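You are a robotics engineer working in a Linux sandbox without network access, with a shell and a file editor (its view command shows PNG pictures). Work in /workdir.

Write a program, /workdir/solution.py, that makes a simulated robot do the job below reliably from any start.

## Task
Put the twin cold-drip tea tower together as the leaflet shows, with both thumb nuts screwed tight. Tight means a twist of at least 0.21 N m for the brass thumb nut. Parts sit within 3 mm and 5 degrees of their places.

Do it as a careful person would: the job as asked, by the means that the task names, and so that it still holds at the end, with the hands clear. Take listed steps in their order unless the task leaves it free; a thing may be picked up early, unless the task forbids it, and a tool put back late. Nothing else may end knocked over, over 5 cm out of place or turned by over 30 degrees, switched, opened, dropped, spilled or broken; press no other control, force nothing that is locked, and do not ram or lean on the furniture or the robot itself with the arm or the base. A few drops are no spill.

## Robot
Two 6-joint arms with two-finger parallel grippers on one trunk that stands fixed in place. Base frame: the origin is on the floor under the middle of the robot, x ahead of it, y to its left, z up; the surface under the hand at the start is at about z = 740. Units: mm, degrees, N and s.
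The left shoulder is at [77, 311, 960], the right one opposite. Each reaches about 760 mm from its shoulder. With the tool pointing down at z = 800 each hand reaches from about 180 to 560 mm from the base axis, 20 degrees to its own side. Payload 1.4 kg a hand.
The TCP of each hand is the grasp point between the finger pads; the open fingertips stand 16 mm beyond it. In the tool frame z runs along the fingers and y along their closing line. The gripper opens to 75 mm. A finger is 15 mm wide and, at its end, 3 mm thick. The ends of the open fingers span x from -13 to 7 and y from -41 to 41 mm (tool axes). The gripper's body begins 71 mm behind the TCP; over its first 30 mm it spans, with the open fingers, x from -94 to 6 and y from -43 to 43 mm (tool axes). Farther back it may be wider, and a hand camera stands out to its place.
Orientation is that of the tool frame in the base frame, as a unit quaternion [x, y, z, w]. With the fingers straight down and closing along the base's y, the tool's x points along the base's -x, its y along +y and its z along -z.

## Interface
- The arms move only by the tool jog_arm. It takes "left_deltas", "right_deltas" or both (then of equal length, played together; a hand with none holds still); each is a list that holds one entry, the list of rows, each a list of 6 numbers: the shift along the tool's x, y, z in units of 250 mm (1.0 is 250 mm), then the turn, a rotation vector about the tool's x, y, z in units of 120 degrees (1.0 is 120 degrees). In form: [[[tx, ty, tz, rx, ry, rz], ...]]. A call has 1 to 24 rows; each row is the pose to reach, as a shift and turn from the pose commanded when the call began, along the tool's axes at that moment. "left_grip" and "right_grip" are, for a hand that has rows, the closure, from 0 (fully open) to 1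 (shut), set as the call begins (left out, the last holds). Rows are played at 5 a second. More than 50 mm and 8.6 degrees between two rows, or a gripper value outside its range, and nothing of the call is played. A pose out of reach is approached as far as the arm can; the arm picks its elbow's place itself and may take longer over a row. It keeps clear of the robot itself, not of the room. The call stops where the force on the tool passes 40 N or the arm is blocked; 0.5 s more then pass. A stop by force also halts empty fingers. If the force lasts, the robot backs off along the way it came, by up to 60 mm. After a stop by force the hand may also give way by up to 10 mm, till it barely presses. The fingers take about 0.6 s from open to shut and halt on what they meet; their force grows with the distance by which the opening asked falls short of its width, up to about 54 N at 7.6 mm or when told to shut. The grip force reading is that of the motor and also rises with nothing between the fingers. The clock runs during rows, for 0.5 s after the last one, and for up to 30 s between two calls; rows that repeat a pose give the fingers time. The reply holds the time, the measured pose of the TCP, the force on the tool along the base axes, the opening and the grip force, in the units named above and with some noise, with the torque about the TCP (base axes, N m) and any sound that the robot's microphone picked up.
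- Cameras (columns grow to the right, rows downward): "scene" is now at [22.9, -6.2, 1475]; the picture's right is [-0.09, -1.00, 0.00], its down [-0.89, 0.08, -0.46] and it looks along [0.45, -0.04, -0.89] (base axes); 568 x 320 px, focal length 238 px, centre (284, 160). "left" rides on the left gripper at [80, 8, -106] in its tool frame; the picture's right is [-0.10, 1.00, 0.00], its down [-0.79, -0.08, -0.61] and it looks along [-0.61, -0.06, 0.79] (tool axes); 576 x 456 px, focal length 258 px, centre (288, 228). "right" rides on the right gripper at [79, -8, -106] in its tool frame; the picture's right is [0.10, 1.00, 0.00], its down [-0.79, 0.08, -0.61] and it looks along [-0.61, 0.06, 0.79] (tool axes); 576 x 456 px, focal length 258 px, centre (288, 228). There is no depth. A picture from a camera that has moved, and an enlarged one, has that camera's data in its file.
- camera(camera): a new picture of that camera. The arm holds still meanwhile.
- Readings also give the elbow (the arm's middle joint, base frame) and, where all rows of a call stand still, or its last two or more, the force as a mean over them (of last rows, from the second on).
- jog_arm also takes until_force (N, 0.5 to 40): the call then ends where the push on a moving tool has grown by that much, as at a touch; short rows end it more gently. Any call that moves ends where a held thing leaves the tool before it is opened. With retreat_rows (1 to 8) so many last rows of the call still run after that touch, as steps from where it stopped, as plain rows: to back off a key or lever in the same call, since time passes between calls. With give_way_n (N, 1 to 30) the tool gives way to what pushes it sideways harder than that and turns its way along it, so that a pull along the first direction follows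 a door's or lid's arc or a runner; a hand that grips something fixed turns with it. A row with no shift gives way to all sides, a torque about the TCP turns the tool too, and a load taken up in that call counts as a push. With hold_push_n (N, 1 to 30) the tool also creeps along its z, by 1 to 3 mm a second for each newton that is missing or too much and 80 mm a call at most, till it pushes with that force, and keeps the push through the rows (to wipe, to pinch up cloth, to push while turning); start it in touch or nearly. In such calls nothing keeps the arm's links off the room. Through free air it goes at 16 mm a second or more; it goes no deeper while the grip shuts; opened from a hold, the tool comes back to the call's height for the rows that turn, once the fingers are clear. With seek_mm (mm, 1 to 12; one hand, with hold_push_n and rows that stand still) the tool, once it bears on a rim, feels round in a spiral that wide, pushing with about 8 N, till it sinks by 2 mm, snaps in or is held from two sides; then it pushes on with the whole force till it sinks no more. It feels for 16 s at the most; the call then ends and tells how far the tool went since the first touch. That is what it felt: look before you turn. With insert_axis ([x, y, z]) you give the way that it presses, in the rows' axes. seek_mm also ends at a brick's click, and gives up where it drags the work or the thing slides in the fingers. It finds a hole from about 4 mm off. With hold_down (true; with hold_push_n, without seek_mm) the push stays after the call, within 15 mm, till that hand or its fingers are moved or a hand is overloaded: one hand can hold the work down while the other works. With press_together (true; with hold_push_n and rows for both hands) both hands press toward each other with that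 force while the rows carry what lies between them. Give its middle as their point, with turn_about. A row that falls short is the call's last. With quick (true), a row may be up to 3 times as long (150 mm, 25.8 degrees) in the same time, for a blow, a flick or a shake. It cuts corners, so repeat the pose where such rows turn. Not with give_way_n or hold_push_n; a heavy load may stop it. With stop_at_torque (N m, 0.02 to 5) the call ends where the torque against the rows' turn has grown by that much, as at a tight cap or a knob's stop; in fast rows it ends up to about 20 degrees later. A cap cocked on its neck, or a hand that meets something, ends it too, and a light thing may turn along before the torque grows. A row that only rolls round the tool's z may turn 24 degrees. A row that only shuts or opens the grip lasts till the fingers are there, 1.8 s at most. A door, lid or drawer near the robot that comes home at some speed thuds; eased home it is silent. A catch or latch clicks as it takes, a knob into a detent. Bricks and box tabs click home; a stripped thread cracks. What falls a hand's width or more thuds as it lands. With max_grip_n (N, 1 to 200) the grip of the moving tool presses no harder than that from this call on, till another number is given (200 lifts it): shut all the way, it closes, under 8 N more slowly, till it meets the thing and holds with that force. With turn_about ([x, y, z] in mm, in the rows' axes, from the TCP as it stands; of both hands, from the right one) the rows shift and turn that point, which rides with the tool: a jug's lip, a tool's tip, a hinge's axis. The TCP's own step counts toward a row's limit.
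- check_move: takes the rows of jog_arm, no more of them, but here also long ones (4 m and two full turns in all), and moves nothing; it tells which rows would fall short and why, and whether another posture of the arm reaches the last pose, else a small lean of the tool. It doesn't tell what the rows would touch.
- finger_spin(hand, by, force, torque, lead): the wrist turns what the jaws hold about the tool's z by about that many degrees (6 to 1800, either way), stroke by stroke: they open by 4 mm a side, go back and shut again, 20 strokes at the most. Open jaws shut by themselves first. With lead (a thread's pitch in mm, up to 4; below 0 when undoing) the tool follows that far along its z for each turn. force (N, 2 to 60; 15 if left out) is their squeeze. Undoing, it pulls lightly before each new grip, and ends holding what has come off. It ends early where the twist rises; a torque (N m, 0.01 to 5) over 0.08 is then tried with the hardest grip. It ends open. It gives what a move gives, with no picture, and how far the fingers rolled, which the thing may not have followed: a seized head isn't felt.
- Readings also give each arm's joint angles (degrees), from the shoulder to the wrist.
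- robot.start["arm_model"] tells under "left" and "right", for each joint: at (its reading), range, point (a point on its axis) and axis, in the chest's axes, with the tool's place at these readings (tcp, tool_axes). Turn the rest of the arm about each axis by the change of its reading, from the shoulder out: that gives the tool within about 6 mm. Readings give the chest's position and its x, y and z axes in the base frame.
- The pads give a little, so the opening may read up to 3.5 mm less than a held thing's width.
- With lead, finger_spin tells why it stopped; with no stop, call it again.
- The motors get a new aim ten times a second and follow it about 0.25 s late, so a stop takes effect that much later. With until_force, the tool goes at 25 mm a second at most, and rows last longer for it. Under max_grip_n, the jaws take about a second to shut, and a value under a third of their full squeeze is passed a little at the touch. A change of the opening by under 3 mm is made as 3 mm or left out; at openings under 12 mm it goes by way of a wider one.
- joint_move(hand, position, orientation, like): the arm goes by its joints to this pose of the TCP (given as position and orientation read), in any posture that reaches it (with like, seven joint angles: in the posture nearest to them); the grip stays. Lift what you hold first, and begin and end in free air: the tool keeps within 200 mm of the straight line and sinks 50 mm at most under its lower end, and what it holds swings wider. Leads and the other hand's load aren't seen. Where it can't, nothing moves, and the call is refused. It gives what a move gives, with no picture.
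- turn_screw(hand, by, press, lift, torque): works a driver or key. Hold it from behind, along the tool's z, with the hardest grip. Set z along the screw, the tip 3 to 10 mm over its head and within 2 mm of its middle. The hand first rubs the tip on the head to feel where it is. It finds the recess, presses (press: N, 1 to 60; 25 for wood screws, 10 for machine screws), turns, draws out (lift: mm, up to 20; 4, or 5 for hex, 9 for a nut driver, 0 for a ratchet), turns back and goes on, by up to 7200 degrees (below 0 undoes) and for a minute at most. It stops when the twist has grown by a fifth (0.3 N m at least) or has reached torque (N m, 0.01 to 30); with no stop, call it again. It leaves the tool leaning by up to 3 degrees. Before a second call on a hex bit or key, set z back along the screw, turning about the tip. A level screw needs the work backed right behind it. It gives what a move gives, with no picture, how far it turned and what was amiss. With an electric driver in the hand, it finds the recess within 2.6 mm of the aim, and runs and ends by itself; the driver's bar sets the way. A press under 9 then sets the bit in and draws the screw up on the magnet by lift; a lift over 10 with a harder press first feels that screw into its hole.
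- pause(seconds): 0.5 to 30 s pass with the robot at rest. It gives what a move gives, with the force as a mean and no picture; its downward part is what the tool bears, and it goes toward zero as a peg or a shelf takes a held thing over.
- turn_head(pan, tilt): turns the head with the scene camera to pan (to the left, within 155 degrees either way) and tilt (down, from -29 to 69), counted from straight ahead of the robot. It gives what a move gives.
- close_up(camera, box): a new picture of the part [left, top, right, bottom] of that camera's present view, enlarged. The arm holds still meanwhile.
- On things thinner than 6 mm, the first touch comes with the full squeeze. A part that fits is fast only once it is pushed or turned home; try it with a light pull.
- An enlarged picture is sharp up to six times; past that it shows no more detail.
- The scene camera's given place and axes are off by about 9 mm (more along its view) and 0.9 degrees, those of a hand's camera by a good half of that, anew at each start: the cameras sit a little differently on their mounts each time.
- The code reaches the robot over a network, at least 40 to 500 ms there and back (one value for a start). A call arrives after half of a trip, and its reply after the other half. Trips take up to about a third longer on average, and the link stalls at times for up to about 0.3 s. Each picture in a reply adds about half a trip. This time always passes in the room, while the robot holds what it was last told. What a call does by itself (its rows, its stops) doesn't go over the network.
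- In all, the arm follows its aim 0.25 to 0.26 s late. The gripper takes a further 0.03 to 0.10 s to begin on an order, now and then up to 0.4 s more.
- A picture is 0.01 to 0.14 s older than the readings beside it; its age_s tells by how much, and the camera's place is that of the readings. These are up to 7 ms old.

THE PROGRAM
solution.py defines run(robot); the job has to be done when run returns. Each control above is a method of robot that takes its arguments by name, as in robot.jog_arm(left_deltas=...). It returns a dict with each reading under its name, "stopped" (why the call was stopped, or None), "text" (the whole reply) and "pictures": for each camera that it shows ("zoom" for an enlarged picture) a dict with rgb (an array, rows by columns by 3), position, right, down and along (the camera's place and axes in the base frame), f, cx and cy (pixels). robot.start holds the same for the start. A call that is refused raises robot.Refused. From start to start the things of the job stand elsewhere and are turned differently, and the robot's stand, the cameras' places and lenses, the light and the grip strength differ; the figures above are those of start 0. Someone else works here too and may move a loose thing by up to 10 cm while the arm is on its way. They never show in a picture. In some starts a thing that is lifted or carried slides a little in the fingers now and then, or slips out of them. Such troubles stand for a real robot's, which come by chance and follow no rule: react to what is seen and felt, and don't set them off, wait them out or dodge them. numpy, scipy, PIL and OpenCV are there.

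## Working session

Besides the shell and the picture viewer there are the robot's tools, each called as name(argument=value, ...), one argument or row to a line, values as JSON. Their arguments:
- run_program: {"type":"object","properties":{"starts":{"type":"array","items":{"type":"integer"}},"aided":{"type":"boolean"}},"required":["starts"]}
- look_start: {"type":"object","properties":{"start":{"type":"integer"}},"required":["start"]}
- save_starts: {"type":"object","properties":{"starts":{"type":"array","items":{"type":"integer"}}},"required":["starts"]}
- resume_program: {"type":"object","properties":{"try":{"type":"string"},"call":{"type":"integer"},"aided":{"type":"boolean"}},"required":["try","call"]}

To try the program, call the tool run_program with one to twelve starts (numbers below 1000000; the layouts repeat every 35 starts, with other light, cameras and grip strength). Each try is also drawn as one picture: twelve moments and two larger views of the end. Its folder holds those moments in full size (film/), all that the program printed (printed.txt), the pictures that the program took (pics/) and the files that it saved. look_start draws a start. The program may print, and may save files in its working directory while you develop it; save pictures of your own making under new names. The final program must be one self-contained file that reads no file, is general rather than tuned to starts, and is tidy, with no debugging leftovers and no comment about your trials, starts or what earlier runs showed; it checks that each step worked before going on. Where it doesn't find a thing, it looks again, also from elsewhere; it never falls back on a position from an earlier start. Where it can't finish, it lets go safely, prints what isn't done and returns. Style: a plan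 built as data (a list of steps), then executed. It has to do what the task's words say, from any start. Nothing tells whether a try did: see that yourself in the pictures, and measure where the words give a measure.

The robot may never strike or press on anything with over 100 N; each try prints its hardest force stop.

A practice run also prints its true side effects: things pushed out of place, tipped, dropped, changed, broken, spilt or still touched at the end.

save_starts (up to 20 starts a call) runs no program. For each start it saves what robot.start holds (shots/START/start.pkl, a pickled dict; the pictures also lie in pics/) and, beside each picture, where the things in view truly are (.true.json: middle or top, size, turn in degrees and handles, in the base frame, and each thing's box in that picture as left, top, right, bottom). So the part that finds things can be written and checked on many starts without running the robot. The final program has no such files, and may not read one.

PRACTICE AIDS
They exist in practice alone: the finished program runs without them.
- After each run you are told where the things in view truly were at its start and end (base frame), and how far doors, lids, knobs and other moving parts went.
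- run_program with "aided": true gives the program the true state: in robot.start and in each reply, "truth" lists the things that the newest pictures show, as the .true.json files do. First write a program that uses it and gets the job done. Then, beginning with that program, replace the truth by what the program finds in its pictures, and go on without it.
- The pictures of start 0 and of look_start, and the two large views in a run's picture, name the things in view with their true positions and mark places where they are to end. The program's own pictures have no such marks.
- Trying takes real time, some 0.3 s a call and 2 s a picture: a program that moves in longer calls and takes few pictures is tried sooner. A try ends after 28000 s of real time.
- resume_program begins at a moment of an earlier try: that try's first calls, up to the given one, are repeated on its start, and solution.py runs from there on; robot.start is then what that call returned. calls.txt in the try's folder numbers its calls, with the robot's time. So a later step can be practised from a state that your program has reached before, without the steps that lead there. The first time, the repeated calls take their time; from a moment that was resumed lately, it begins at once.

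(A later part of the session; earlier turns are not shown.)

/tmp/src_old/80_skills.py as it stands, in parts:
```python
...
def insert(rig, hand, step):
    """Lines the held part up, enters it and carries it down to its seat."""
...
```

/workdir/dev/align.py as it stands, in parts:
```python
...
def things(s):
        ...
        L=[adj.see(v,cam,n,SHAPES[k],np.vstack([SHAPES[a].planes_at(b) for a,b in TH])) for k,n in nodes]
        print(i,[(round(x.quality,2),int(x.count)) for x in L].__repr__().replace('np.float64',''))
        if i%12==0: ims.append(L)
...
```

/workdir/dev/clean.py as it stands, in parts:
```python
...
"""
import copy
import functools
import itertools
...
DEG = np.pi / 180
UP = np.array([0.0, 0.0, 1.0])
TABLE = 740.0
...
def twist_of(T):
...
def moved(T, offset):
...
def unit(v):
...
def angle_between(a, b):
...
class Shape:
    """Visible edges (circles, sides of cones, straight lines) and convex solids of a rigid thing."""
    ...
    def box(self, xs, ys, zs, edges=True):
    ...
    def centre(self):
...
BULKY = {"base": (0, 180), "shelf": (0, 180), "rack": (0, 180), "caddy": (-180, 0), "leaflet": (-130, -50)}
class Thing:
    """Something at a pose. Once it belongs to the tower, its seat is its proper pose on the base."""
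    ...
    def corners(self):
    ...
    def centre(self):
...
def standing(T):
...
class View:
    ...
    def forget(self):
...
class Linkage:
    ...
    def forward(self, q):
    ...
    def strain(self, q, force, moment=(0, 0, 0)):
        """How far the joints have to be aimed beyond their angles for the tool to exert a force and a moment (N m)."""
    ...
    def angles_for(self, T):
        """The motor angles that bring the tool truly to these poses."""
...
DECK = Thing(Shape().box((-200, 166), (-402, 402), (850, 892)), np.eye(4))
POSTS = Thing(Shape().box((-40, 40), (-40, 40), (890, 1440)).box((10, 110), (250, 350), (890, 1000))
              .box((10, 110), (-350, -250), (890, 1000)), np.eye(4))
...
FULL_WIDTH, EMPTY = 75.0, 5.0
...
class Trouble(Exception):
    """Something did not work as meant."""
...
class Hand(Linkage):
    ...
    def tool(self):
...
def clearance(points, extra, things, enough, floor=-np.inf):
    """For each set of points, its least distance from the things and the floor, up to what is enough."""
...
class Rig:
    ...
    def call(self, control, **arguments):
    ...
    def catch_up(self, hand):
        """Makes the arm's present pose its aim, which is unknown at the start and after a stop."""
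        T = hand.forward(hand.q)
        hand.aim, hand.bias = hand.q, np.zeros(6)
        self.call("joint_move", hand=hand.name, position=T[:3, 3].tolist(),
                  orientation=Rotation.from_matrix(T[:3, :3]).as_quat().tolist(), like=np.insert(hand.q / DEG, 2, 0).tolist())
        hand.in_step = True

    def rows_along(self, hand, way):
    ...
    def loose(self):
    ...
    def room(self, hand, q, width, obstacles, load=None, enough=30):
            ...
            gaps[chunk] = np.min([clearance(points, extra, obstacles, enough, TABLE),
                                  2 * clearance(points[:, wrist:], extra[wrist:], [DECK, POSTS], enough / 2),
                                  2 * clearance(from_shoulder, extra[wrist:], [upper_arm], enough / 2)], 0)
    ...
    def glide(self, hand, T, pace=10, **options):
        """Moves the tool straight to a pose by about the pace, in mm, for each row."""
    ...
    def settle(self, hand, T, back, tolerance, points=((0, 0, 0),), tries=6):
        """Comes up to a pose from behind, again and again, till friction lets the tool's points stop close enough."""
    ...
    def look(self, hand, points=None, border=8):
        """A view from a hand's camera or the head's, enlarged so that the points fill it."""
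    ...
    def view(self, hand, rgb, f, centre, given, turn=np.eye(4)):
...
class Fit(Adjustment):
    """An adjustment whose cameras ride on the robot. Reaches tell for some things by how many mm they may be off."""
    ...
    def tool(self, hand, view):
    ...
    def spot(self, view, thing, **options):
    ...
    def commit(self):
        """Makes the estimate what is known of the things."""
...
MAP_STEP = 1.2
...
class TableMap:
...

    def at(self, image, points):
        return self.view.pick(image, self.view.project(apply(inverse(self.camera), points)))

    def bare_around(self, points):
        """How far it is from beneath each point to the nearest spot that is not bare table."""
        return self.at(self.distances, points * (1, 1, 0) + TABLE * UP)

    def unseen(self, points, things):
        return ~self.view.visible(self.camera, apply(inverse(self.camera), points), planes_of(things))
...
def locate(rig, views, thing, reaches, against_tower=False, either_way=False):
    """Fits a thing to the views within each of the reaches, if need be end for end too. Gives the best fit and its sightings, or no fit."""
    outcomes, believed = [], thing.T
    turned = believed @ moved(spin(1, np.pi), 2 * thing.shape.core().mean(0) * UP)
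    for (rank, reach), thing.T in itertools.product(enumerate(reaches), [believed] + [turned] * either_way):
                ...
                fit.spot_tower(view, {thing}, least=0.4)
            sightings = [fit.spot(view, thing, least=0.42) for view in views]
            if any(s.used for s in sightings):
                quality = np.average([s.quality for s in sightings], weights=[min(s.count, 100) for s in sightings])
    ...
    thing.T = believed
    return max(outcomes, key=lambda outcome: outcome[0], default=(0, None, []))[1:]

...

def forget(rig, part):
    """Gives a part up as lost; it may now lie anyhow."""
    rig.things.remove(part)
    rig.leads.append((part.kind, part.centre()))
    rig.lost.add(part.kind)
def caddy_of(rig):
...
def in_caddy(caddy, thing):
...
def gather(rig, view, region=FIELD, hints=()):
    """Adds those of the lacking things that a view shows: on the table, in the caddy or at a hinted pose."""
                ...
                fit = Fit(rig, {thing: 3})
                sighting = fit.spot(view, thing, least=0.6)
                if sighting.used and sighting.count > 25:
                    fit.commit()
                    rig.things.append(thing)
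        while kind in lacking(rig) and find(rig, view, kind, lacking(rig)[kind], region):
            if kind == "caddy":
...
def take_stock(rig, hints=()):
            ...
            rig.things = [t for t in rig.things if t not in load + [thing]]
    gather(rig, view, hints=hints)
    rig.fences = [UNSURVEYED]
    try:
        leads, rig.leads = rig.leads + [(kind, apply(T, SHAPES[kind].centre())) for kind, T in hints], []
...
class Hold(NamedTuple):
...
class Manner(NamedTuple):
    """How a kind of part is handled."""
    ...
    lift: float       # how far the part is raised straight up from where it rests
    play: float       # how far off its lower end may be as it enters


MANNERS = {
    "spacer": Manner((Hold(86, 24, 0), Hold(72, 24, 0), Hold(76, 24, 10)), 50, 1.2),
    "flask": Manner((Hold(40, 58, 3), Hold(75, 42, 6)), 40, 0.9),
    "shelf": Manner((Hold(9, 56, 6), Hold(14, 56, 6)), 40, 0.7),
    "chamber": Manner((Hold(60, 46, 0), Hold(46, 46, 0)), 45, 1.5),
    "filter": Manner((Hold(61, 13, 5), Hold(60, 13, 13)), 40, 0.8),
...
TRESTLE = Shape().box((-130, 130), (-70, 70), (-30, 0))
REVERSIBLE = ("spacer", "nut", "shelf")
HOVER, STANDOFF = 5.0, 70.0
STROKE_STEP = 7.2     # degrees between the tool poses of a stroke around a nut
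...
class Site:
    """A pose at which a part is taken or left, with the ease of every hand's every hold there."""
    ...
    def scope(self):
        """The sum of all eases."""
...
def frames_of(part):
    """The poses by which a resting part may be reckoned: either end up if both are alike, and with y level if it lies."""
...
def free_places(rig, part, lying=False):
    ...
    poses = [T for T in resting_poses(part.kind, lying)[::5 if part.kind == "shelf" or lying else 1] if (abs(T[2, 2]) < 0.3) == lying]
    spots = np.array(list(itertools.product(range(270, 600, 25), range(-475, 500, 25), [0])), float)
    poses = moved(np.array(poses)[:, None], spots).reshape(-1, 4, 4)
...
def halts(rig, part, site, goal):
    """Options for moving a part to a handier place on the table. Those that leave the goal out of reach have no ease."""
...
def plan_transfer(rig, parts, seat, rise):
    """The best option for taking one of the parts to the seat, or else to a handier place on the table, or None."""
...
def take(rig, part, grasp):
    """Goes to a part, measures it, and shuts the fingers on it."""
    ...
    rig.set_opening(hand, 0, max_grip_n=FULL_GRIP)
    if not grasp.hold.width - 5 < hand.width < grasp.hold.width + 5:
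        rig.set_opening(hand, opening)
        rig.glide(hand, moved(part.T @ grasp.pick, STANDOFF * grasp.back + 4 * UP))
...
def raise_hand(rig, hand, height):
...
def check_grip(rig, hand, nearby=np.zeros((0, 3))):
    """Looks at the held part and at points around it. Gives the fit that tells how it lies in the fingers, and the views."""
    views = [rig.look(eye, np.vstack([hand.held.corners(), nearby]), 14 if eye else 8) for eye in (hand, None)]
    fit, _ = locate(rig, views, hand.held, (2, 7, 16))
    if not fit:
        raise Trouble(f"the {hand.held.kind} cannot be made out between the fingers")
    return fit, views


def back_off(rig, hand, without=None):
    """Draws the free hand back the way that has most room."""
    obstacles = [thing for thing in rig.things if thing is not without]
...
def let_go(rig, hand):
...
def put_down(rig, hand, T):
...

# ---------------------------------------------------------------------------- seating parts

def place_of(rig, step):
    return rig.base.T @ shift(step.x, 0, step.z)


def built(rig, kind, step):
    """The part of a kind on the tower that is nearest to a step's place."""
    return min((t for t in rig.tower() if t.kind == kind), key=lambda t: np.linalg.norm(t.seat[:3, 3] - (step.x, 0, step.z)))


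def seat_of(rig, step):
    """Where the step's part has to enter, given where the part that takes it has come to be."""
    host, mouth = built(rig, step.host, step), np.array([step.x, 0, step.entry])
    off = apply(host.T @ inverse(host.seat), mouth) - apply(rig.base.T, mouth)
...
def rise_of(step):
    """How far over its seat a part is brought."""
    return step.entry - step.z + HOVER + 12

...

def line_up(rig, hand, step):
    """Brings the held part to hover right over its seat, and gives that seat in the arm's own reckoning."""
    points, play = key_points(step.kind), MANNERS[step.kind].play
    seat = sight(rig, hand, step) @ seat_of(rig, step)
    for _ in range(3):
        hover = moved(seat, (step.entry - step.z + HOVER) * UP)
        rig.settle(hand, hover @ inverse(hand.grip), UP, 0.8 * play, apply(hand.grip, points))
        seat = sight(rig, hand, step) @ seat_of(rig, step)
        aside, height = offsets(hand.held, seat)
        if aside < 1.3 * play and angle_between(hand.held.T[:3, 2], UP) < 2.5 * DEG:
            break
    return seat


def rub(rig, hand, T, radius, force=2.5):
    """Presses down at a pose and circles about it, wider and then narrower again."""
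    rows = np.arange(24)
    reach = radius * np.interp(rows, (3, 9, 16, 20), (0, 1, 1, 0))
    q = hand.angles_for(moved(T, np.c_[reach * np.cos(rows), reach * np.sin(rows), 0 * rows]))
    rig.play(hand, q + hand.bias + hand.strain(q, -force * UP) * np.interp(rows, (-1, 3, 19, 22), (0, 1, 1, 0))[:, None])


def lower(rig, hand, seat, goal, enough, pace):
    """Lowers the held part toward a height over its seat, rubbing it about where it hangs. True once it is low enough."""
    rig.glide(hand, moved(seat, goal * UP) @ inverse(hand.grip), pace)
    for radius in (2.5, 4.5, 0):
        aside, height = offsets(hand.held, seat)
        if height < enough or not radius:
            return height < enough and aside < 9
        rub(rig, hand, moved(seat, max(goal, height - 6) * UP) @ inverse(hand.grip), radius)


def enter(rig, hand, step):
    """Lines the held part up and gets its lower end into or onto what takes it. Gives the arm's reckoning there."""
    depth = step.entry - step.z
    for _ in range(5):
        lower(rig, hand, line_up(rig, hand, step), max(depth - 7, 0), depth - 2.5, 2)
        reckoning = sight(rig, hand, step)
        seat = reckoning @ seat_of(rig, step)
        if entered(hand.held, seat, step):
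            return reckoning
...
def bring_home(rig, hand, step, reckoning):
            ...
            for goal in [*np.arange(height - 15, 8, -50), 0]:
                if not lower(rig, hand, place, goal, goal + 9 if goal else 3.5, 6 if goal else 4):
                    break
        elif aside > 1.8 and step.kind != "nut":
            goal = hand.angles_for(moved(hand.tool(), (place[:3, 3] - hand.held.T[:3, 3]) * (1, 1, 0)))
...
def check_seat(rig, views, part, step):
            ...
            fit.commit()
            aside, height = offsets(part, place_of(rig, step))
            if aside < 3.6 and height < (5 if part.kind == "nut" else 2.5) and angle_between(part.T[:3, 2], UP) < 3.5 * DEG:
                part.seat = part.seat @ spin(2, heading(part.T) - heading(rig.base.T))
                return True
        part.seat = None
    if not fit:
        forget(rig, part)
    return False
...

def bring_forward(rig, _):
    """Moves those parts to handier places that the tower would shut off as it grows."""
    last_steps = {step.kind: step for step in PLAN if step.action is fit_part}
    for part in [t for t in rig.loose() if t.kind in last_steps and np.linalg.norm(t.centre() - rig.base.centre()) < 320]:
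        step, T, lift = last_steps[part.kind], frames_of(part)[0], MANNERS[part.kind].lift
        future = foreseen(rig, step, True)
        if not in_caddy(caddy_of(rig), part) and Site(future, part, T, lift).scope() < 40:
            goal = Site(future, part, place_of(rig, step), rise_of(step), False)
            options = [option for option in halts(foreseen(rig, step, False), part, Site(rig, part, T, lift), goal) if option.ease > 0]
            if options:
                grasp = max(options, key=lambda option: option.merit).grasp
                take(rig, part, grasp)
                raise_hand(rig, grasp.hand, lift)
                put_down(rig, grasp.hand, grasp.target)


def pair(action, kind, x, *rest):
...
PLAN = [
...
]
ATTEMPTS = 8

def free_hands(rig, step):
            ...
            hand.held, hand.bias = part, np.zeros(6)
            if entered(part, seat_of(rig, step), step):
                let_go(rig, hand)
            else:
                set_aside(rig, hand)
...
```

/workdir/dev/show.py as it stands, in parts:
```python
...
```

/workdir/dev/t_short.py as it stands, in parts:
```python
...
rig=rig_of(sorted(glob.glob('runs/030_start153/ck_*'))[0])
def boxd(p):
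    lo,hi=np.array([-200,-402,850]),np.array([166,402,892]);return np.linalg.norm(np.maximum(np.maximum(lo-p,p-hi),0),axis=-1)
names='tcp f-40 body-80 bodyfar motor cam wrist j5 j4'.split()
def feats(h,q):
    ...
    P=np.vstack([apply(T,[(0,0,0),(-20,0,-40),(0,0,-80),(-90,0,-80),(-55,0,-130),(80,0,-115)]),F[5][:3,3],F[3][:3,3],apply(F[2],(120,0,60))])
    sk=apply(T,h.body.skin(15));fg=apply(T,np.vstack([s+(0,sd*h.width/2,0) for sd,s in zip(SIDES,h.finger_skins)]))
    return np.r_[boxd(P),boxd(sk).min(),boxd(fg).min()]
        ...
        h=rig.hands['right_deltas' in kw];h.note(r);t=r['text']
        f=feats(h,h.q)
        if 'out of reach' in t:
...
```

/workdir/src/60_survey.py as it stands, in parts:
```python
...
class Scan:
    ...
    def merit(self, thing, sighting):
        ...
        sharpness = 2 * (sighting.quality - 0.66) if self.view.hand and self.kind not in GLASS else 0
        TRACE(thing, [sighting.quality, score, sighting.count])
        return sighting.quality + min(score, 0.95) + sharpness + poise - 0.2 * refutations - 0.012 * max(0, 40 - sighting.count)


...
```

```bash
cd /workdir && export OPENBLAS_NUM_THREADS=1 && python3 - <<'E'
import re
s=open('dev/t_short.py').read()
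s=s.replace("sd*h.width/2","sd*75/2").replace("def boxd(p):\n    lo,hi=np.array([-200,-402,850]),np.array([166,402,892]);return np.linalg.norm(np.maximum(np.maximum(lo-p,p-hi),0),axis=-1)","def boxd(p):\n    lo,hi=np.array([-200,-402,850]),np.array([166,402,892]);d=np.maximum(lo-p,p-hi);return np.linalg.norm(np.maximum(d,0),axis=-1)+np.minimum(d.max(-1),0)")
s=s.replace("f=feats(h,h.q)","f=feats(h,h.q)[-2:]").replace("[:14]","[:22]")
open('dev/t_short.py','w').write(s)
E
python3 dev/t_short.py | cut -c1-200
```

```text
SHORT 030_start153/ 500 left [168.9 235.8 788.4] [  5.5  37.4 129.7  64.6  86.2 104.7] [19.4 -7.4] 0.0 (row 2: the arm would meet the robot's body; short by 7.0 mm and 0.0 d
SHORT 030_start153/ 513 left [178.2 284.8 804.3] [   3.8   30.5  129.7   67.4   73.1 -102.9] [31.7 -6.9] 0.0 (row 3: the arm would meet the robot's body; short by 4.0 mm and 0.0 d
SHORT 030_start153/ 528 left [168.2 235.8 788.6] [  5.7  36.6 130.4  63.9  86.3 104.6] [18.  -8.9] 0.0 (row 1: the arm would meet the robot's body; short by 5.0 mm and 0.0 d
SHORT 030_start163/ 513 left [191.1 125.8 867.5] [ 33.9   7.7 127.8  56.9  51.4 -70.4] [ 46.8 -15.7] 0.0 (row 16: the arm would meet the robot's body; short by 23.0 mm and 0.0
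SHORT 030_start166/ 532 left [222.5 109.6 809.2] [ 56.4  24.9 118.4  46.   93.2 -28. ] [16.1 -3.8] 75.0 (row 1: the arm would meet the robot's body; short by 8.0 mm and 1.0 d
['tcp', 'f-40', 'body-80', 'bodyfar', 'motor', 'cam', 'wrist', 'j5', 'j4'] skin fingers
9532 [  1.9 -21. ]
[ 13.3 -21. ] 030_start163/ 527 [176.5 120.1 837.5] 0.0
[  4.1 -20.6] 030_start163/ 531 [174.5 120.5 783.7] 0.0
[  4.4 -18.9] 030_start163/ 534 [175.6 118.2 759.1] 0.0
[  6.5 -18. ] 030_start163/ 532 [177.5 119.9 784.4] 0.0
[  6.5 -18. ] 030_start163/ 533 [177.9 117.9 784.4] 0.0
[  9.  -16.9] 030_start163/ 530 [178.5 118.2 801.1] 0.0
[ 10.1 -15.3] 030_start169/ 467 [170.9 146.8 773.6] 0.0
[ 10.9 -11.1] 030_start167/ 315 [ 228.4 -133.2  813.4] 11.7
[  8.2 -10.4] 030_start143/ 172 [220.6  76.5 856.2] 22.8
[  7.6 -10.3] 030_start143/ 173 [221.3  76.5 852.4] 22.8
[ 12.  -10.1] 030_start167/ 314 [ 228.4 -133.3  813.7] 33.2
[  7.9 -10. ] 030_start143/ 177 [221.7  76.2 852.3] 36.8
[  7.9 -10. ] 030_start143/ 176 [221.7  76.2 852.3] 22.8
[17.9 -8.9] 030_start153/ 527 [168.3 236.2 788.7] 0.0
[10.3 -8.7] 030_start169/ 128 [216.4 -85.5 862.7] 22.9
[10.1 -8.6] 030_start169/ 129 [216.1 -85.7 862.7] 36.9
[12.  -8.5] 030_start167/ 346 [219.1  36.6 815.8] 32.8
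[10.  -8.2] 030_start169/ 125 [216.  -85.8 863.1] 22.9
[12.3 -8.2] 030_start167/ 347 [219.3  36.4 815.2] 11.7
[19.1 -8.1] 030_start153/ 498 [167.7 239.4 787.8] 0.0
[21.6 -7.1] 030_start169/ 465 [183.  153.1 790.6] 0.0
[11.4 -5.7] 030_start169/ 124 [217.2 -86.  865.4] 22.9
```

```bash
cd /workdir && export OPENBLAS_NUM_THREADS=1 && ls runs/030_start153/v | sed -n '/^04[89]/p;/^05[012]/p' | tr '\n' ' '; ls runs/030_start153/pics | tail -30 | tr '\n' ' '; ls runs/030_start153/film
```

```text
0482_sight.jpg 0482_sight.pkl 0487_sight.jpg 0487_sight.pkl 0492_seated.jpg 0492_seated.pkl 0496_confirm.jpg 0496_confirm.pkl 0508_map.jpg 0508_map.pkl 0512_confirm.jpg 0512_confirm.pkl 0522_map.jpg 0522_map.pkl 0525_confirm.jpg 0525_confirm.pkl 555_zoom.json 555_zoom.png 556_zoom.json 556_zoom.png 557_zoom.json 557_zoom.png 558_zoom.json 558_zoom.png 559_zoom.json 559_zoom.png 562_zoom.json 562_zoom.png 563_zoom.json 563_zoom.png 569_zoom.json 569_zoom.png 570_zoom.json 570_zoom.png 571_zoom.json 571_zoom.png 572_zoom.json 572_zoom.png 573_zoom.json 573_zoom.png 574_zoom.json 574_zoom.png 576_zoom.json 576_zoom.png 577_zoom.json 577_zoom.png 00_0s.png
01_44s.png
02_71s.png
03_109s.png
04_182s.png
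05_273s.png
06_342s.png
07_482s.png
08_667s.png
09_868s.png
10_969s.png
11_1097s.png
```

```bash
cd /workdir && python3 dev/show.py 1.0 runs/030_start153/pics/556_zoom.png runs/030_start153/pics/557_zoom.png runs/030_start153/film/11_1097s.png; python3 -c "
from PIL import Image;print(Image.open('/tmp/a.png').size)"
```

```text
(1785, 403)
```

View /tmp/a.png

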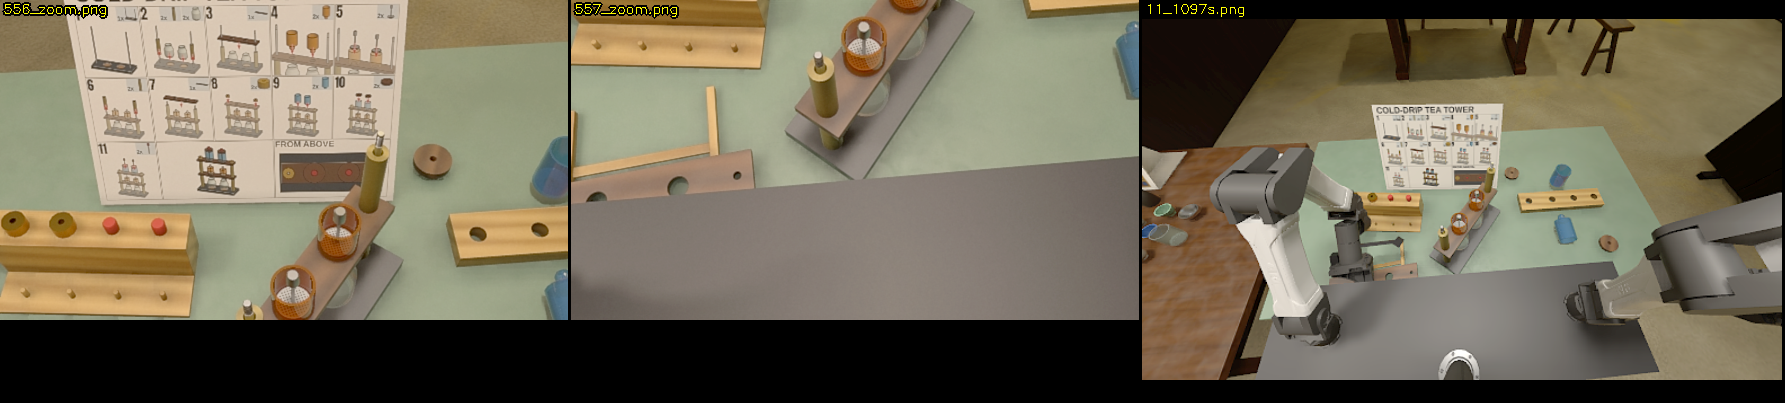

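```bash
cd /workdir && export OPENBLAS_NUM_THREADS=1 && python3 - <<'E'
import sys;sys.path[:0]=['dev']
from off import *
out=[]
for run,n in (('153','0496'),('153','0512'),('163','0525')):
    rig=rig_of(sorted(glob.glob(f'runs/030_start{run}/ck_*'))[0])
    fs=glob.glob(f'runs/030_start{run}/v/{n}_confirm.pkl') or sorted(glob.glob(f'runs/030_start{run}/v/052*_confirm.pkl'))
    v=views_of(rig,fs[0])[1];h=rig.hands[0];h.width=0
    I=np.ascontiguousarray((255*(v.rgb/255.)**.55).astype(np.uint8));cam=v.given@rig.head_error
    for t in h.parts()[4:5]:
        for a,b in t.shape.lines:
            p=v.project(apply(inverse(cam)@t.T,[a,b]));cv2.line(I,tuple(int(x) for x in p[0]),tuple(int(x) for x in p[1]),(255,0,255),1)
    out.append(I[:,:,::-1])
cv2.imwrite('/tmp/a.png',np.hstack(out))
E
```

```text
(no output)
```

View /tmp/a.png

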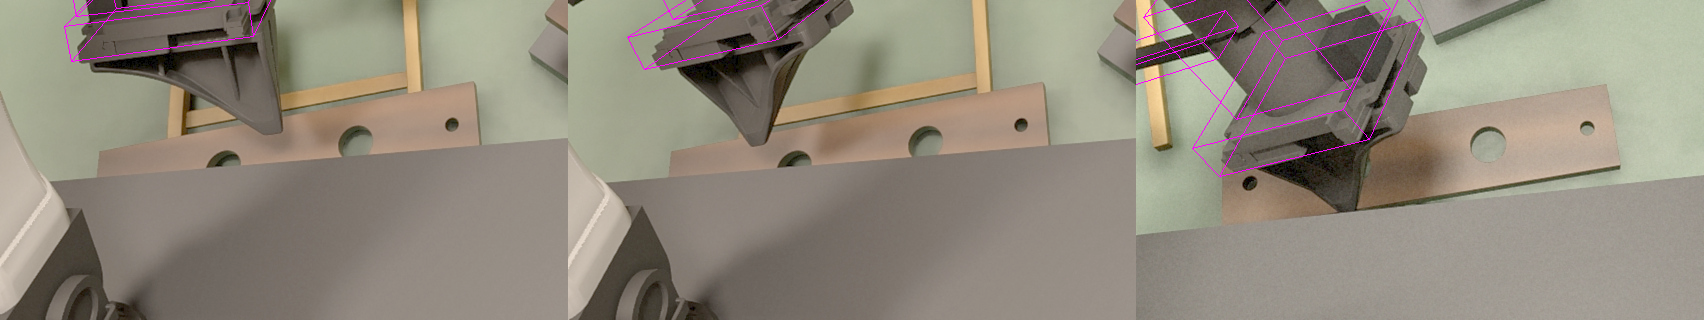

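```bash
cd /workdir && ls runs/030_start141/v/*map.jpg runs/030_start141/ck_* | tr '\n' ' '; python3 dev/show.py 0.75 $(ls runs/030_start141/v/*map.jpg | sed -n 2p); export OPENBLAS_NUM_THREADS=1; python3 dev/t_why.py $(ls runs/030_start141/ck_* | tail -1)
```

```text
runs/030_start141/ck_0062.pkl runs/030_start141/ck_0081.pkl runs/030_start141/ck_0124.pkl runs/030_start141/ck_0170.pkl runs/030_start141/ck_0204.pkl runs/030_start141/ck_0235.pkl runs/030_start141/v/0062_map.jpg runs/030_start141/v/0338_map.jpg runs/030_start141/v/0344_map.jpg runs/030_start141/v/0350_map.jpg runs/030_start141/v/0356_map.jpg runs/030_start141/v/0362_map.jpg runs/030_start141/v/0368_map.jpg runs/030_start141/v/0374_map.jpg fit part: shelf at 0 mm along, 122 mm up [479.9  49.8] -105.37015935398134
seat {'l9': -101.0, 'l14': -13.6, 'r9': 12.0, 'r14': 12.0} 79
   without base [479.9  49.8 872. ] {'l9': -101.0, 'l14': -13.6, 'r9': 12.0, 'r14': 12.0} 742
[ 179.9 -117.5  752.4] {'l9': -0.3, 'l14': -2.2, 'r9': -0.0, 'r14': -0.0} 0
[308.7 336.4 756.6] {'l9': -0.0, 'l14': 9.0, 'r9': -0.6, 'r14': 8.4} 1956
```

View /tmp/a.png

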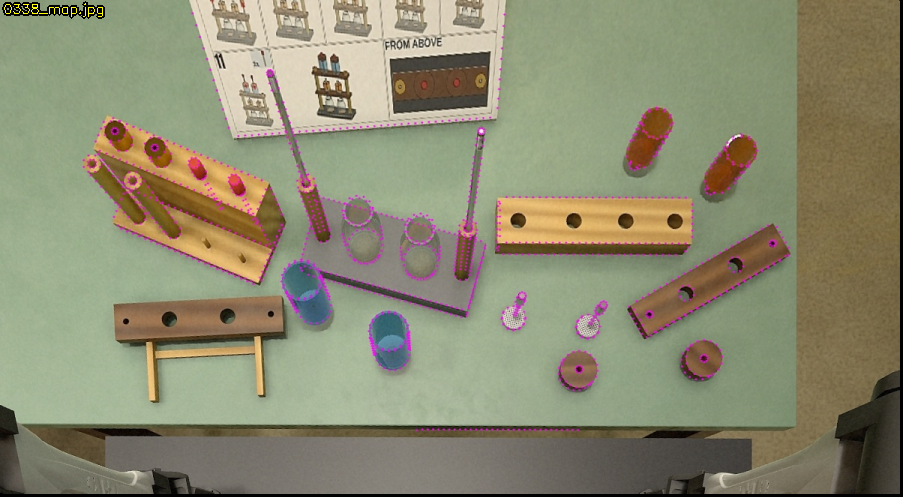

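```bash
cd /workdir && export OPENBLAS_NUM_THREADS=1 && tail -3 runs/030_start166/truth.txt; cat > dev/t_seat.py <<'E'
import sys,re,numpy as np,collections
E=collections.defaultdict(list)
for run in sorted(sys.argv[1:]):
    L=[]
    for l in open(run+'/truth.txt'):
        m=re.match(r'#(\d+) (.*) \[(.*)\] (\S+) (\S+)',l)
        if m: L.append((int(m[1]),m[2].split()[-1],np.array(eval(m[3])),float(m[4]) if m[4]!='None' else 0))
    for l in open(run+'/out.txt'):
        if m:=re.match(r'STEP \d+ \w+ \w+: (\w+) at (\S+) mm along, (\S+)',l): k,x,z=m[1],float(m[2]),float(m[3]);home=None
        if m:=re.match(r'  #(\d+) home\? (\S+) (\S+)',l): home=float(m[2])
        if m:=re.match(r'  #(\d+) seated (\S+) (\S+) \[(.*)\]',l):
            n=int(m[1]);tw=np.array(m[4].split(),float);b=[e for e in L if e[1]=='base' and e[0]<=n][-1]
            a=np.radians(b[3]);R=np.array([[np.cos(a),np.sin(a)],[-np.sin(a),np.cos(a)]]);R=-R if R[0,0]>0 else R
            c=[R@(e[2][:2]-b[2][:2])-(x,0) for e in L if e[1]==k and n-8<=e[0]<=n and 0<e[2][2]-740-z<60];c=[v for v in c if np.hypot(*v)<12]
            if c: E[k].append((*c[-1],*tw[:2],home or 0))
for k,v in E.items():
    v=np.array(v);print(k,len(v),'true',np.sort(np.hypot(v[:,0],v[:,1])).round(1)[::-1][:8],'err rms',np.sqrt(((v[:,:2]-v[:,2:4])**2).mean(0)).round(2),'max',np.hypot(*(v[:,:2]-v[:,2:4]).T).max().round(1),'| worst (true, seen, held)',[(round(np.hypot(*r[:2]),1),round(np.hypot(*r[2:4]),1),r[4]) for r in v[np.argsort(-np.hypot(v[:,0],v[:,1]))[:3]].tolist()])
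E
python3 dev/t_seat.py runs/030_* | sed 's/np.float64//g'; grep -h guessed runs/030_*/out.txt | awk '{print $3, $(NF-1)}' | sort | awk '{a[$1]=a[$1]" "$2} END{for(k in a) print k, substr(a[k],1,90)}'; grep -hE "(found|lead) (shelf|rack|caddy|base|leaflet)" runs/03[02]_*/out.txt runs/02[6-9]*/out.txt | sed -E 's/.* (found|lead) (\w+) .*\[([^]]*)\] (.*)/\2 \3 \4/' | sort -k1,1 -k4,4n | awk '{if(c[$1]++<7) printf "%s; ", $0}'; echo; ls -d runs/*/ck_* | sed -E 's/.*start([0-9]+).*/\1/' | sort -un | awk '{printf "%s(%s) ",$1,$1%35}'
```

```text
#1030 drip needle [466.0, -65.0, 1040.0] -86.0 0
#1030 bamboo spacer [480.0, -129.0, 924.0] -154.0 0
#1030 glass flask [452.0, 24.0, 797.0] 166.0 0
spacer 40 true [1.8 1.6 1.5 1.4 1.3 1.2 1.1 1. ] err rms [0.41 0.6 ] max 1.4 | worst (true, seen, held) [((1.8), (0.6), 0.88), ((1.6), (0.4), 0.42), ((1.5), (0.4), 0.4)]
flask 23 true [2.3 2.  1.8 1.8 1.6 1.6 1.3 1.3] err rms [0.5  0.62] max 1.5 | worst (true, seen, held) [((2.3), (1.2), 1.13), ((2.0), (0.5), 1.08), ((1.8), (0.6), 0.69)]
shelf 16 true [1.4 1.4 1.  1.  1.  1.  1.  0. ] err rms [0.33 0.46] max 1.1 | worst (true, seen, held) [((1.4), (0.4), 1.1), ((1.4), (0.8), 0.62), ((1.0), (0.5), 0.61)]
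chamber 17 true [2.4 1.7 1.7 1.7 1.4 1.3 1.3 1.2] err rms [0.45 0.45] max 1.3 | worst (true, seen, held) [((2.4), (1.4), 2.29), ((1.7), (0.4), 0.43), ((1.7), (1.1), 1.15)]
filter 15 true [2.3 2.2 2.2 2.1 1.9 1.7 1.6 1.4] err rms [0.54 0.7 ] max 1.3 | worst (true, seen, held) [((2.3), (1.2), 1.57), ((2.2), (1.3), 1.25), ((2.2), (1.3), 0.73)]
tank 7 true [1.5 1.4 1.4 1.2 0.9 0.8 0.7] err rms [0.74 0.6 ] max 2.0 | worst (true, seen, held) [((1.5), (0.6), 0.47), ((1.4), (1.2), 1.33), ((1.4), (1.9), 0.82)]
lid 7 true [2.1 1.9 1.6 1.2 1.1 1.  0.4] err rms [0.5  0.51] max 1.1 | worst (true, seen, held) [((2.1), (1.7), 1.15), ((1.9), (1.3), 1.35), ((1.6), (2.3), 1.73)]
needle 2 true [2.  1.1] err rms [2.02 0.37] max 2.8 | worst (true, seen, held) [((2.0), (0.8), 1.3), ((1.1), (0.8), 1.41)]
flask  0.60 0.61 0.62
base 0.87 0.65 364 1.52; base 0.85 0.7 370 1.55; base 0.85 0.73 372 1.58; base 0.79 0.82 377 1.61; base 0.8 0.7 381 1.50; base 0.81 0.8 381 1.60; base 0.8 0.89 382 1.68; caddy 0.82 0.54 32 1.27; caddy 0.64 0.96 243 1.59; caddy 0.64 1.04 244 1.59; caddy 0.65 1.11 246 1.60; caddy 0.57 0.97 249 1.52; caddy 0.59 0.97 249 1.54; caddy 0.59 1.07 249 1.54; leaflet 0.77 0.75 47 1.51; leaflet 0.94 1.17 70 1.89; leaflet 0.96 0.95 71 1.91; leaflet 0.92 1 72 1.87; leaflet 0.98 1.1 74 1.93; leaflet 0.87 1.22 75 1.82; leaflet 0.94 1.31 75 1.89; rack 0.77 1.29 141 1.72; rack 0.73 1.22 144 1.68; rack 0.74 1.22 144 1.69; rack 0.71 1.35 147 1.66; rack 0.76 1.31 150 1.71; rack 0.78 1.33 150 1.73; rack 0.71 1.32 153 1.66; shelf 0.98 0.16 23 0.94; shelf 0.97 0.96 41 1.92; shelf 0.94 1.03 68 1.89; shelf 0.91 0.86 89 1.77; shelf 0.92 0.88 94 1.80; shelf 0.94 0.8 96 1.74; shelf 0.92 0.8 98 1.73; 
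3(3) 11(11) 17(17) 37(2) 46(11) 59(24) 70(0) 105(0) 106(1) 107(2) 108(3) 109(4) 110(5) 111(6) 112(7) 113(8) 114(9) 115(10) 116(11) 117(12) 118(13) 119(14) 120(15) 121(16) 122(17) 123(18) 124(19) 125(20) 126(21) 127(22) 128(23) 141(1) 143(3) 145(5) 153(13) 161(21) 163(23) 164(24) 166(26) 167(27) 168(28) 169(29) 173(33) 
```

```bash
cd /workdir && cp -r src old/src_e && python3 - <<'E'
import sys;sys.path[:0]=['dev']
from ed import sub
sub('10_geometry.py','import copy\n','import contextlib\nimport copy\n')
sub('50_rig.py',
'''        """Makes the arm's present pose its aim, which is unknown at the start and after a stop."""
        T = hand.forward(hand.q)
        hand.aim, hand.bias = hand.q, np.zeros(6)
        self.call("joint_move", hand=hand.name, position=T[:3, 3].tolist(),
                  orientation=Rotation.from_matrix(T[:3, :3]).as_quat().tolist(), like=np.insert(hand.q / DEG, 2, 0).tolist())
        hand.in_step = True
''','''        """Makes the arm's present pose its aim, which is unknown at the start and after a stop. If refused, it is tried again later."""
        T = hand.forward(hand.q)
        hand.aim, hand.bias = hand.q, np.zeros(6)
        with contextlib.suppress(Trouble):
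            self.call("joint_move", hand=hand.name, position=T[:3, 3].tolist(),
                      orientation=Rotation.from_matrix(T[:3, :3]).as_quat().tolist(), like=np.insert(hand.q / DEG, 2, 0).tolist())
            hand.in_step = True
''',
"2 * clearance(points[:, wrist:], extra[wrist:], [DECK, POSTS], enough / 2),","2 * clearance(points[:, wrist:], extra[wrist:] + 2, [DECK, POSTS], enough / 2),")
sub('60_survey.py',
'''    def at(self, image, points):
''','''    def look_past(self, things):
        """Takes the table to be bare under and behind the things."""
        bare = np.uint8(self.distances > 0)
        for thing in things:
            outline = thing.centre() + 1.3 * (thing.corners() - thing.centre())
            cv2.fillConvexPoly(bare, cv2.convexHull(np.int32(self.view.project(apply(inverse(self.camera), outline)))), 1)
        self.distances = MAP_STEP * cv2.distanceTransform(bare, cv2.DIST_L2, 3)

    def at(self, image, points):
''',
'''        """How far it is from beneath each point to the nearest spot that is not bare table."""
        return self.at(self.distances, points * (1, 1, 0) + TABLE * UP)
''','''        """How far it is from beneath each point to the nearest spot that is not bare table."""
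        inside = np.minimum(points[..., :2] - self.extent[:, 0], self.extent[:, 1] - points[..., :2]).min(-1)
        return np.minimum(self.at(self.distances, points * (1, 1, 0) + TABLE * UP), inside - 15)
''',
'''        TRACE(thing, [sighting.quality, score, sighting.count])
        return sighting.quality + min(score, 0.95) + sharpness + poise - 0.2 * refutations - 0.012 * max(0, 40 - sighting.count)
''','''        missing = max(0, (80 if self.kind in BULKY and self.kind != "leaflet" else 40) - sighting.count)
        TRACE(thing, [sighting.quality, score, sighting.count])
        return sighting.quality + min(score, 0.95) + sharpness + poise - 0.2 * refutations - 0.012 * missing
''',
'''    """Fits a thing to the views within each of the reaches, if need be end for end too. Gives the best fit and its sightings, or no fit."""
    outcomes, believed = [], thing.T
''','''    """Fits a thing to the views within each of the reaches, if need be end for end too. Gives the best fit or None, and the sightings.

    A shelf is first fitted to the head's view, as a hand's may show no more than its end."""
    outcomes, believed = [], thing.T
    order = sorted(views, key=lambda view: thing.kind == "shelf" and view.hand is not None)
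''',
'''            sightings = [fit.spot(view, thing, least=0.42) for view in views]
''','''            seen = {view: fit.spot(view, thing, least=0.42) for view in order}
            sightings = [seen[view] for view in views]
''',
"default=(0, None, []))[1:]","default=(0, None, sightings))[1:]")
sub('65_calibration.py',
'''                sighting = fit.spot(view, thing, least=0.6)
                if sighting.used and sighting.count > 25:
                    fit.commit()
                    rig.things.append(thing)
''','''                sighting = fit.spot(view, thing, least=0.68)
                fit.commit()
                if sighting.used and sighting.count > 25 and standing(thing.T):
                    rig.things.append(thing)
''',
'''    gather(rig, view, hints=hints)
''','''    gather(rig, view, hints=hints)
    rig.map.look_past(thing for thing in rig.loose() if thing.kind not in BULKY and not in_caddy(caddy_of(rig), thing))
''')
sub('70_grasps.py',
'''    play: float       # how far off its lower end may be as it enters
''','''    play: float       # how far off its lower end may be as it enters
    hover: float = 5  # how far over the mouth it is lined up
''',
'Manner((Hold(40, 58, 3), Hold(75, 42, 6)), 40, 0.9)','Manner((Hold(40, 58, 3),), 40, 0.9)',
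'Hold(14, 56, 6)), 40, 0.7)','Hold(14, 56, 6)), 40, 0.7, 9)',
'HOVER, STANDOFF = 5.0, 70.0','STANDOFF = 70.0',
'range(270, 600, 25), range(-475, 500, 25)','range(220, 600, 25), range(-475, 500, 25)')
sub('80_skills.py',
'''        forget(rig, part)
        rig.refuted.append((part.kind, part.centre()))
        raise Trouble(f"the fingers missed the {part.kind}")
''','''        forget(rig, part)
        rig.refuted += [(part.kind, part.centre())] * int(width < EMPTY)
        raise Trouble(f"the fingers missed the {part.kind}")
''',
'''    if not grasp.hold.width - 5 < hand.width < grasp.hold.width + 5:
''','''    width = hand.width
    if abs(width - grasp.hold.width) > 5:
''',
'''    """Looks at the held part and at points around it. Gives the fit that tells how it lies in the fingers, and the views."""
    views = [rig.look(eye, np.vstack([hand.held.corners(), nearby]), 14 if eye else 8) for eye in (hand, None)]
    fit, _ = locate(rig, views, hand.held, (2, 7, 16))
    if not fit:
        KEEP_VIEW(rig, views[0], "lost")
        raise Trouble(f"the {hand.held.kind} cannot be made out between the fingers")
    return fit, views
''','''    """Looks at the held part and at points around it. Gives the fit that tells how it lies in the fingers, and the views.

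    A part that is all but hidden is taken to lie as it did."""
    views = [rig.look(eye, np.vstack([hand.held.corners(), nearby]), 14 if eye else 8) for eye in (hand, None)]
    fit, sightings = locate(rig, views, hand.held, (2, 7, 16))
    if not fit and max(s.count for s in sightings) > 20:
        KEEP_VIEW(rig, views[0], "lost")
        raise Trouble(f"the {hand.held.kind} cannot be made out between the fingers")
    return fit or Fit(rig), views
''',
'step.entry - step.z + HOVER + 12','step.entry - step.z + 17',
'''def line_up(rig, hand, step):
    """Brings the held part to hover right over its seat, and gives that seat in the arm's own reckoning."""
    points, play = key_points(step.kind), MANNERS[step.kind].play
    seat = sight(rig, hand, step) @ seat_of(rig, step)
    for _ in range(3):
        hover = moved(seat, (step.entry - step.z + HOVER) * UP)
        rig.settle(hand, hover @ inverse(hand.grip), UP, 0.8 * play, apply(hand.grip, points))
        seat = sight(rig, hand, step) @ seat_of(rig, step)
        aside, height = offsets(hand.held, seat)
        NOTE("hover", aside, height - (step.entry - step.z), twist_of(inverse(seat) @ hand.held.T))
        if aside < 1.3 * play and angle_between(hand.held.T[:3, 2], UP) < 2.5 * DEG:
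            break
    return seat


def rub(rig, hand, T, radius, force=2.5):
    """Presses down at a pose and circles about it, wider and then narrower again."""
    rows = np.arange(24)
    reach = radius * np.interp(rows, (3, 9, 16, 20), (0, 1, 1, 0))
    q = hand.angles_for(moved(T, np.c_[reach * np.cos(rows), reach * np.sin(rows), 0 * rows]))
    rig.play(hand, q + hand.bias + hand.strain(q, -force * UP) * np.interp(rows, (-1, 3, 19, 22), (0, 1, 1, 0))[:, None])


def lower(rig, hand, seat, goal, enough, pace):
    """Lowers the held part toward a height over its seat, rubbing it about where it hangs. True once it is low enough."""
    rig.glide(hand, moved(seat, goal * UP) @ inverse(hand.grip), pace)
    for radius in (2.5, 4.5, 0):
        aside, height = offsets(hand.held, seat)
        NOTE("lower", goal, enough, "height", height, twist_of(inverse(seat) @ hand.held.T), FORCE(hand))
        if height < enough or not radius:
            return height < enough and aside < 9
        rub(rig, hand, moved(seat, max(goal, height - 6) * UP) @ inverse(hand.grip), radius)


def enter(rig, hand, step):
    """Lines the held part up and gets its lower end into or onto what takes it. Gives the arm's reckoning there."""
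    depth = step.entry - step.z
    for _ in range(5):
        lower(rig, hand, line_up(rig, hand, step), max(depth - 7, 0), depth - 2.5, 2)
        reckoning = sight(rig, hand, step)
        seat = reckoning @ seat_of(rig, step)
        NOTE("entered?", offsets(hand.held, seat), depth)
        if entered(hand.held, seat, step):
            return reckoning
        rig.glide(hand, moved(seat, (depth + HOVER + 6) * UP) @ inverse(hand.grip), 5)
    raise Trouble(f"the {step.kind} does not enter")
''','''def line_up(rig, hand, step, aim):
    """Brings the held part to hover over its seat, shifted by the aim, and gives that pose of the seat in the arm's own reckoning."""
    points, manner = key_points(step.kind), MANNERS[step.kind]
    seat = moved(sight(rig, hand, step) @ seat_of(rig, step), aim)
    for _ in range(3):
        hover = moved(seat, (step.entry - step.z + manner.hover) * UP)
        rig.settle(hand, hover @ inverse(hand.grip), UP, 0.8 * manner.play, apply(hand.grip, points))
        seat = moved(sight(rig, hand, step) @ seat_of(rig, step), aim)
        NOTE("hover", *(offsets(hand.held, seat) - np.array([0, step.entry - step.z])), twist_of(inverse(seat) @ hand.held.T))
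        if offsets(hand.held, seat)[0] < 1.3 * manner.play and angle_between(hand.held.T[:3, 2], UP) < 2.5 * DEG:
            break
    return seat


def rub(rig, hand, T, rubbing):
    """Presses down at a pose and circles about it in a widening spiral."""
    rows = np.arange(20)
    reach, turn = np.interp(rows, (1, 4, 15, 18), (0, *rubbing.radii, 0)), rows + rig.random.uniform(0, 2 * np.pi)
    q = hand.angles_for(moved(T, np.c_[reach * np.cos(turn), reach * np.sin(turn), 0 * rows]))
    rig.play(hand, q + hand.bias + hand.strain(q, -rubbing.force * UP) * np.interp(rows, (-1, 2, 16, 19), (0, 1, 1, 0))[:, None])


def lower(rig, hand, seat, goal, enough, pace, rubbings):
    """Lowers the held part toward a height over its seat, rubbing it about where it hangs. True once it is low enough."""
    for rubbing in (*rubbings, None):
        rig.glide(hand, moved(seat, goal * UP) @ inverse(hand.grip), pace)
        aside, height = offsets(hand.held, seat)
        NOTE("lower", goal, enough, "height", height, twist_of(inverse(seat) @ hand.held.T), FORCE(hand))
        if height < enough or not rubbing:
            return height < enough and aside < 9
        rub(rig, hand, moved(seat, max(goal, height - rubbing.depth) * UP) @ inverse(hand.grip), rubbing)


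def withdraw(rig, hand, seat, step):
    """Lifts the held part off its seat, level and in short stages. False if it hangs fast there."""
    aside, height = offsets(hand.held, seat)
    for goal in np.arange(height + 6, rise_of(step), 7) if aside < 15 else []:
        rig.glide(hand, moved(seat, goal * UP) @ inverse(hand.grip), 4)
        if offsets(hand.held, seat)[1] < goal - 11:
            return False
    return True


def enter(rig, hand, step):
    """Lines the held part up and gets its lower end into or onto what takes it. Gives the arm's reckoning there."""
    depth, back = step.entry - step.z, unit(-hand.tool()[:3, 2] * (1, 1, 0))
    for aim in np.array(AIMS) @ [back, np.cross(UP, back)]:
        lower(rig, hand, line_up(rig, hand, step, aim), max(depth - 7, 0), depth - 2.5, 2, SEEKING)
        reckoning = sight(rig, hand, step)
        seat = reckoning @ seat_of(rig, step)
        NOTE("entered?", offsets(hand.held, seat), depth)
        if entered(hand.held, seat, step):
            return reckoning
        if not withdraw(rig, hand, seat, step):
            break
    raise Trouble(f"the {step.kind} does not enter")
''',
'6 if goal else 4):','6 if goal else 4, EASING):',
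'aside > 1.8 and step.kind','aside > 1.4 and step.kind',
'''# ---------------------------------------------------------------------------- seating parts
''','''# ---------------------------------------------------------------------------- seating parts

class Rubbing(NamedTuple):
    radii: tuple      # at which the spiral begins and ends
    force: float
    depth: float      # how far below where the part hangs the spiral is aimed


SEEKING = Rubbing((1.5, 4.5), 1.5, 1), Rubbing((4.5, 8), 1.5, 1)
EASING = Rubbing((1.5, 2.5), 2.5, 6), Rubbing((3, 4.5), 2.5, 6)
# Where a part is tried, in mm from its seat toward the hand and across; the soft arm lets it slide away from the hand as it bears.
AIMS = (0.6, 0), (0.6, 1.5), (0.6, -1.5), (2.2, 0), (-1, 0), (0.6, 0)

''',
'''            aside, height = offsets(part, place_of(rig, step))
            NOTE("seated", aside, height, twist_of(inverse(place_of(rig, step)) @ part.T))
            if aside < 3.6 and height < (5 if part.kind == "nut" else 2.5) and angle_between(part.T[:3, 2], UP) < 3.5 * DEG:
''','''            aside, height = offsets(part, place_of(rig, step))
            if part.kind != "shelf":
                aside = np.hypot(*apply(inverse(place_of(rig, step)), part.centre())[:2])
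            NOTE("seated", aside, height, twist_of(inverse(place_of(rig, step)) @ part.T))
            if (aside < (2.4 if rig.variety < 3 else 3.3) and height < (5 if part.kind == "nut" else 2.5)
                    and angle_between(part.T[:3, 2], UP) < 3.5 * DEG):
''',
'''    for _ in range(5):
        seat = seat_of(rig, step)
        option = plan_transfer(rig, parts, seat, rise_of(step))
        if not option:
''','''    for _ in range(6):
        seat = seat_of(rig, step)
        option = plan_transfer(rig, parts, seat, rise_of(step))
        if not (option and option.ease > 0) and make_room(rig, parts, step):
            continue
        if not option:
''')
sub('90_plan.py',
'''def bring_forward(rig, _):
    """Moves those parts to handier places that the tower would shut off as it grows."""
    last_steps = {step.kind: step for step in PLAN if step.action is fit_part}
    for part in [t for t in rig.loose() if t.kind in last_steps and np.linalg.norm(t.centre() - rig.base.centre()) < 320]:
        step, T, lift = last_steps[part.kind], frames_of(part)[0], MANNERS[part.kind].lift
        future = foreseen(rig, step, True)
        NOTE("scope", part.kind, part.centre(), Site(future, part, T, lift).scope())
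        if not in_caddy(caddy_of(rig), part) and Site(future, part, T, lift).scope() < 40:
            goal = Site(future, part, place_of(rig, step), rise_of(step), False)
            options = [option for option in halts(foreseen(rig, step, False), part, Site(rig, part, T, lift), goal) if option.ease > 0]
            if options:
                grasp = max(options, key=lambda option: option.merit).grasp
                take(rig, part, grasp)
                raise_hand(rig, grasp.hand, lift)
                put_down(rig, grasp.hand, grasp.target)
''','''def last_step(kind):
    return next(step for step in PLAN[::-1] if step.action is fit_part and step.kind == kind)


def movable(rig):
    return [thing for thing in rig.loose() if thing.kind in MANNERS and not in_caddy(caddy_of(rig), thing)]


def move_aside(rig, part, keep_clear=()):
    """Moves a part to a place from which it can go to its seat when its turn comes. False if there is none."""
    step, lift = last_step(part.kind), MANNERS[part.kind].lift
    goal, crowded = Site(foreseen(rig, step, True), part, place_of(rig, step), rise_of(step), False), foreseen(rig, step, False)
    crowded.things += keep_clear
    options = [option for option in halts(crowded, part, Site(rig, part, frames_of(part)[0], lift), goal) if option.ease > 0]
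    if options:
        grasp = max(options, key=lambda option: option.merit).grasp
        take(rig, part, grasp)
        raise_hand(rig, grasp.hand, lift)
        put_down(rig, grasp.hand, grasp.target)
    return bool(options)


def bring_forward(rig, _):
    """Moves those parts to handier places that the tower would shut off as it grows."""
    for part in [thing for thing in movable(rig) if np.linalg.norm(thing.centre() - rig.base.centre()) < 320]:
        if Site(foreseen(rig, last_step(part.kind), True), part, frames_of(part)[0], MANNERS[part.kind].lift).scope() < 40:
            move_aside(rig, part)


def make_room(rig, parts, step):
    """Moves a loose part away that keeps the hands from bringing one of the parts to the step's seat. False if none does."""
    ends = np.array([thing.centre() for thing in parts] + [place_of(rig, step)[:3, 3]])
    for blocker in sorted(set(movable(rig)) - set(parts), key=lambda thing: np.linalg.norm(ends - thing.centre(), axis=1).min()):
        cleared = copy.copy(rig)
        cleared.things = [thing for thing in rig.things if thing is not blocker]
        option = plan_transfer(cleared, parts, seat_of(rig, step), rise_of(step))
        if option and option.ease > 0:
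            grasp = option.grasp
            NOTE("blocker", blocker.kind, blocker.centre(), option.ease)
            needed = [Thing(SWEEP, T) for T in (grasp.source @ grasp.pick, grasp.target @ grasp.place)]
            if move_aside(rig, blocker, needed + [Thing(option.part.shape, grasp.target), Thing(blocker.shape, blocker.T)]):
                return True
    return False
''',
'ATTEMPTS = 8','ATTEMPTS = 12',
'''            if entered(part, seat_of(rig, step), step):
                let_go(rig, hand)
''','''            if entered(part, seat_of(rig, step), step) or not withdraw(rig, hand, seat_of(rig, step), step):
                let_go(rig, hand)
''')
sub('70_grasps.py','REVERSIBLE = (','SWEEP = Shape().box((-95, 60), (-50, 50), (-170, 16))\nREVERSIBLE = (')
E
grep -n "HOVER" src/*; python3 build.py && python3 dev/undef.py dev/clean.py
```

```text
unused angles in steps
unused frames in points
unused local in clearance
unused marks in rows_along
unused shape in resting_poses
unused lift in resting_poses
unused own in likeness
unused white in likeness
unused leeways in likeness
unused seen in locate
unused kinds in lacking
unused caddy in gather
unused things in look_closely
unused way in ease_of_leaving
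unused points in confirm
unused gone in foreseen
never used: {'run'}
methods never used: ['doubt']
```

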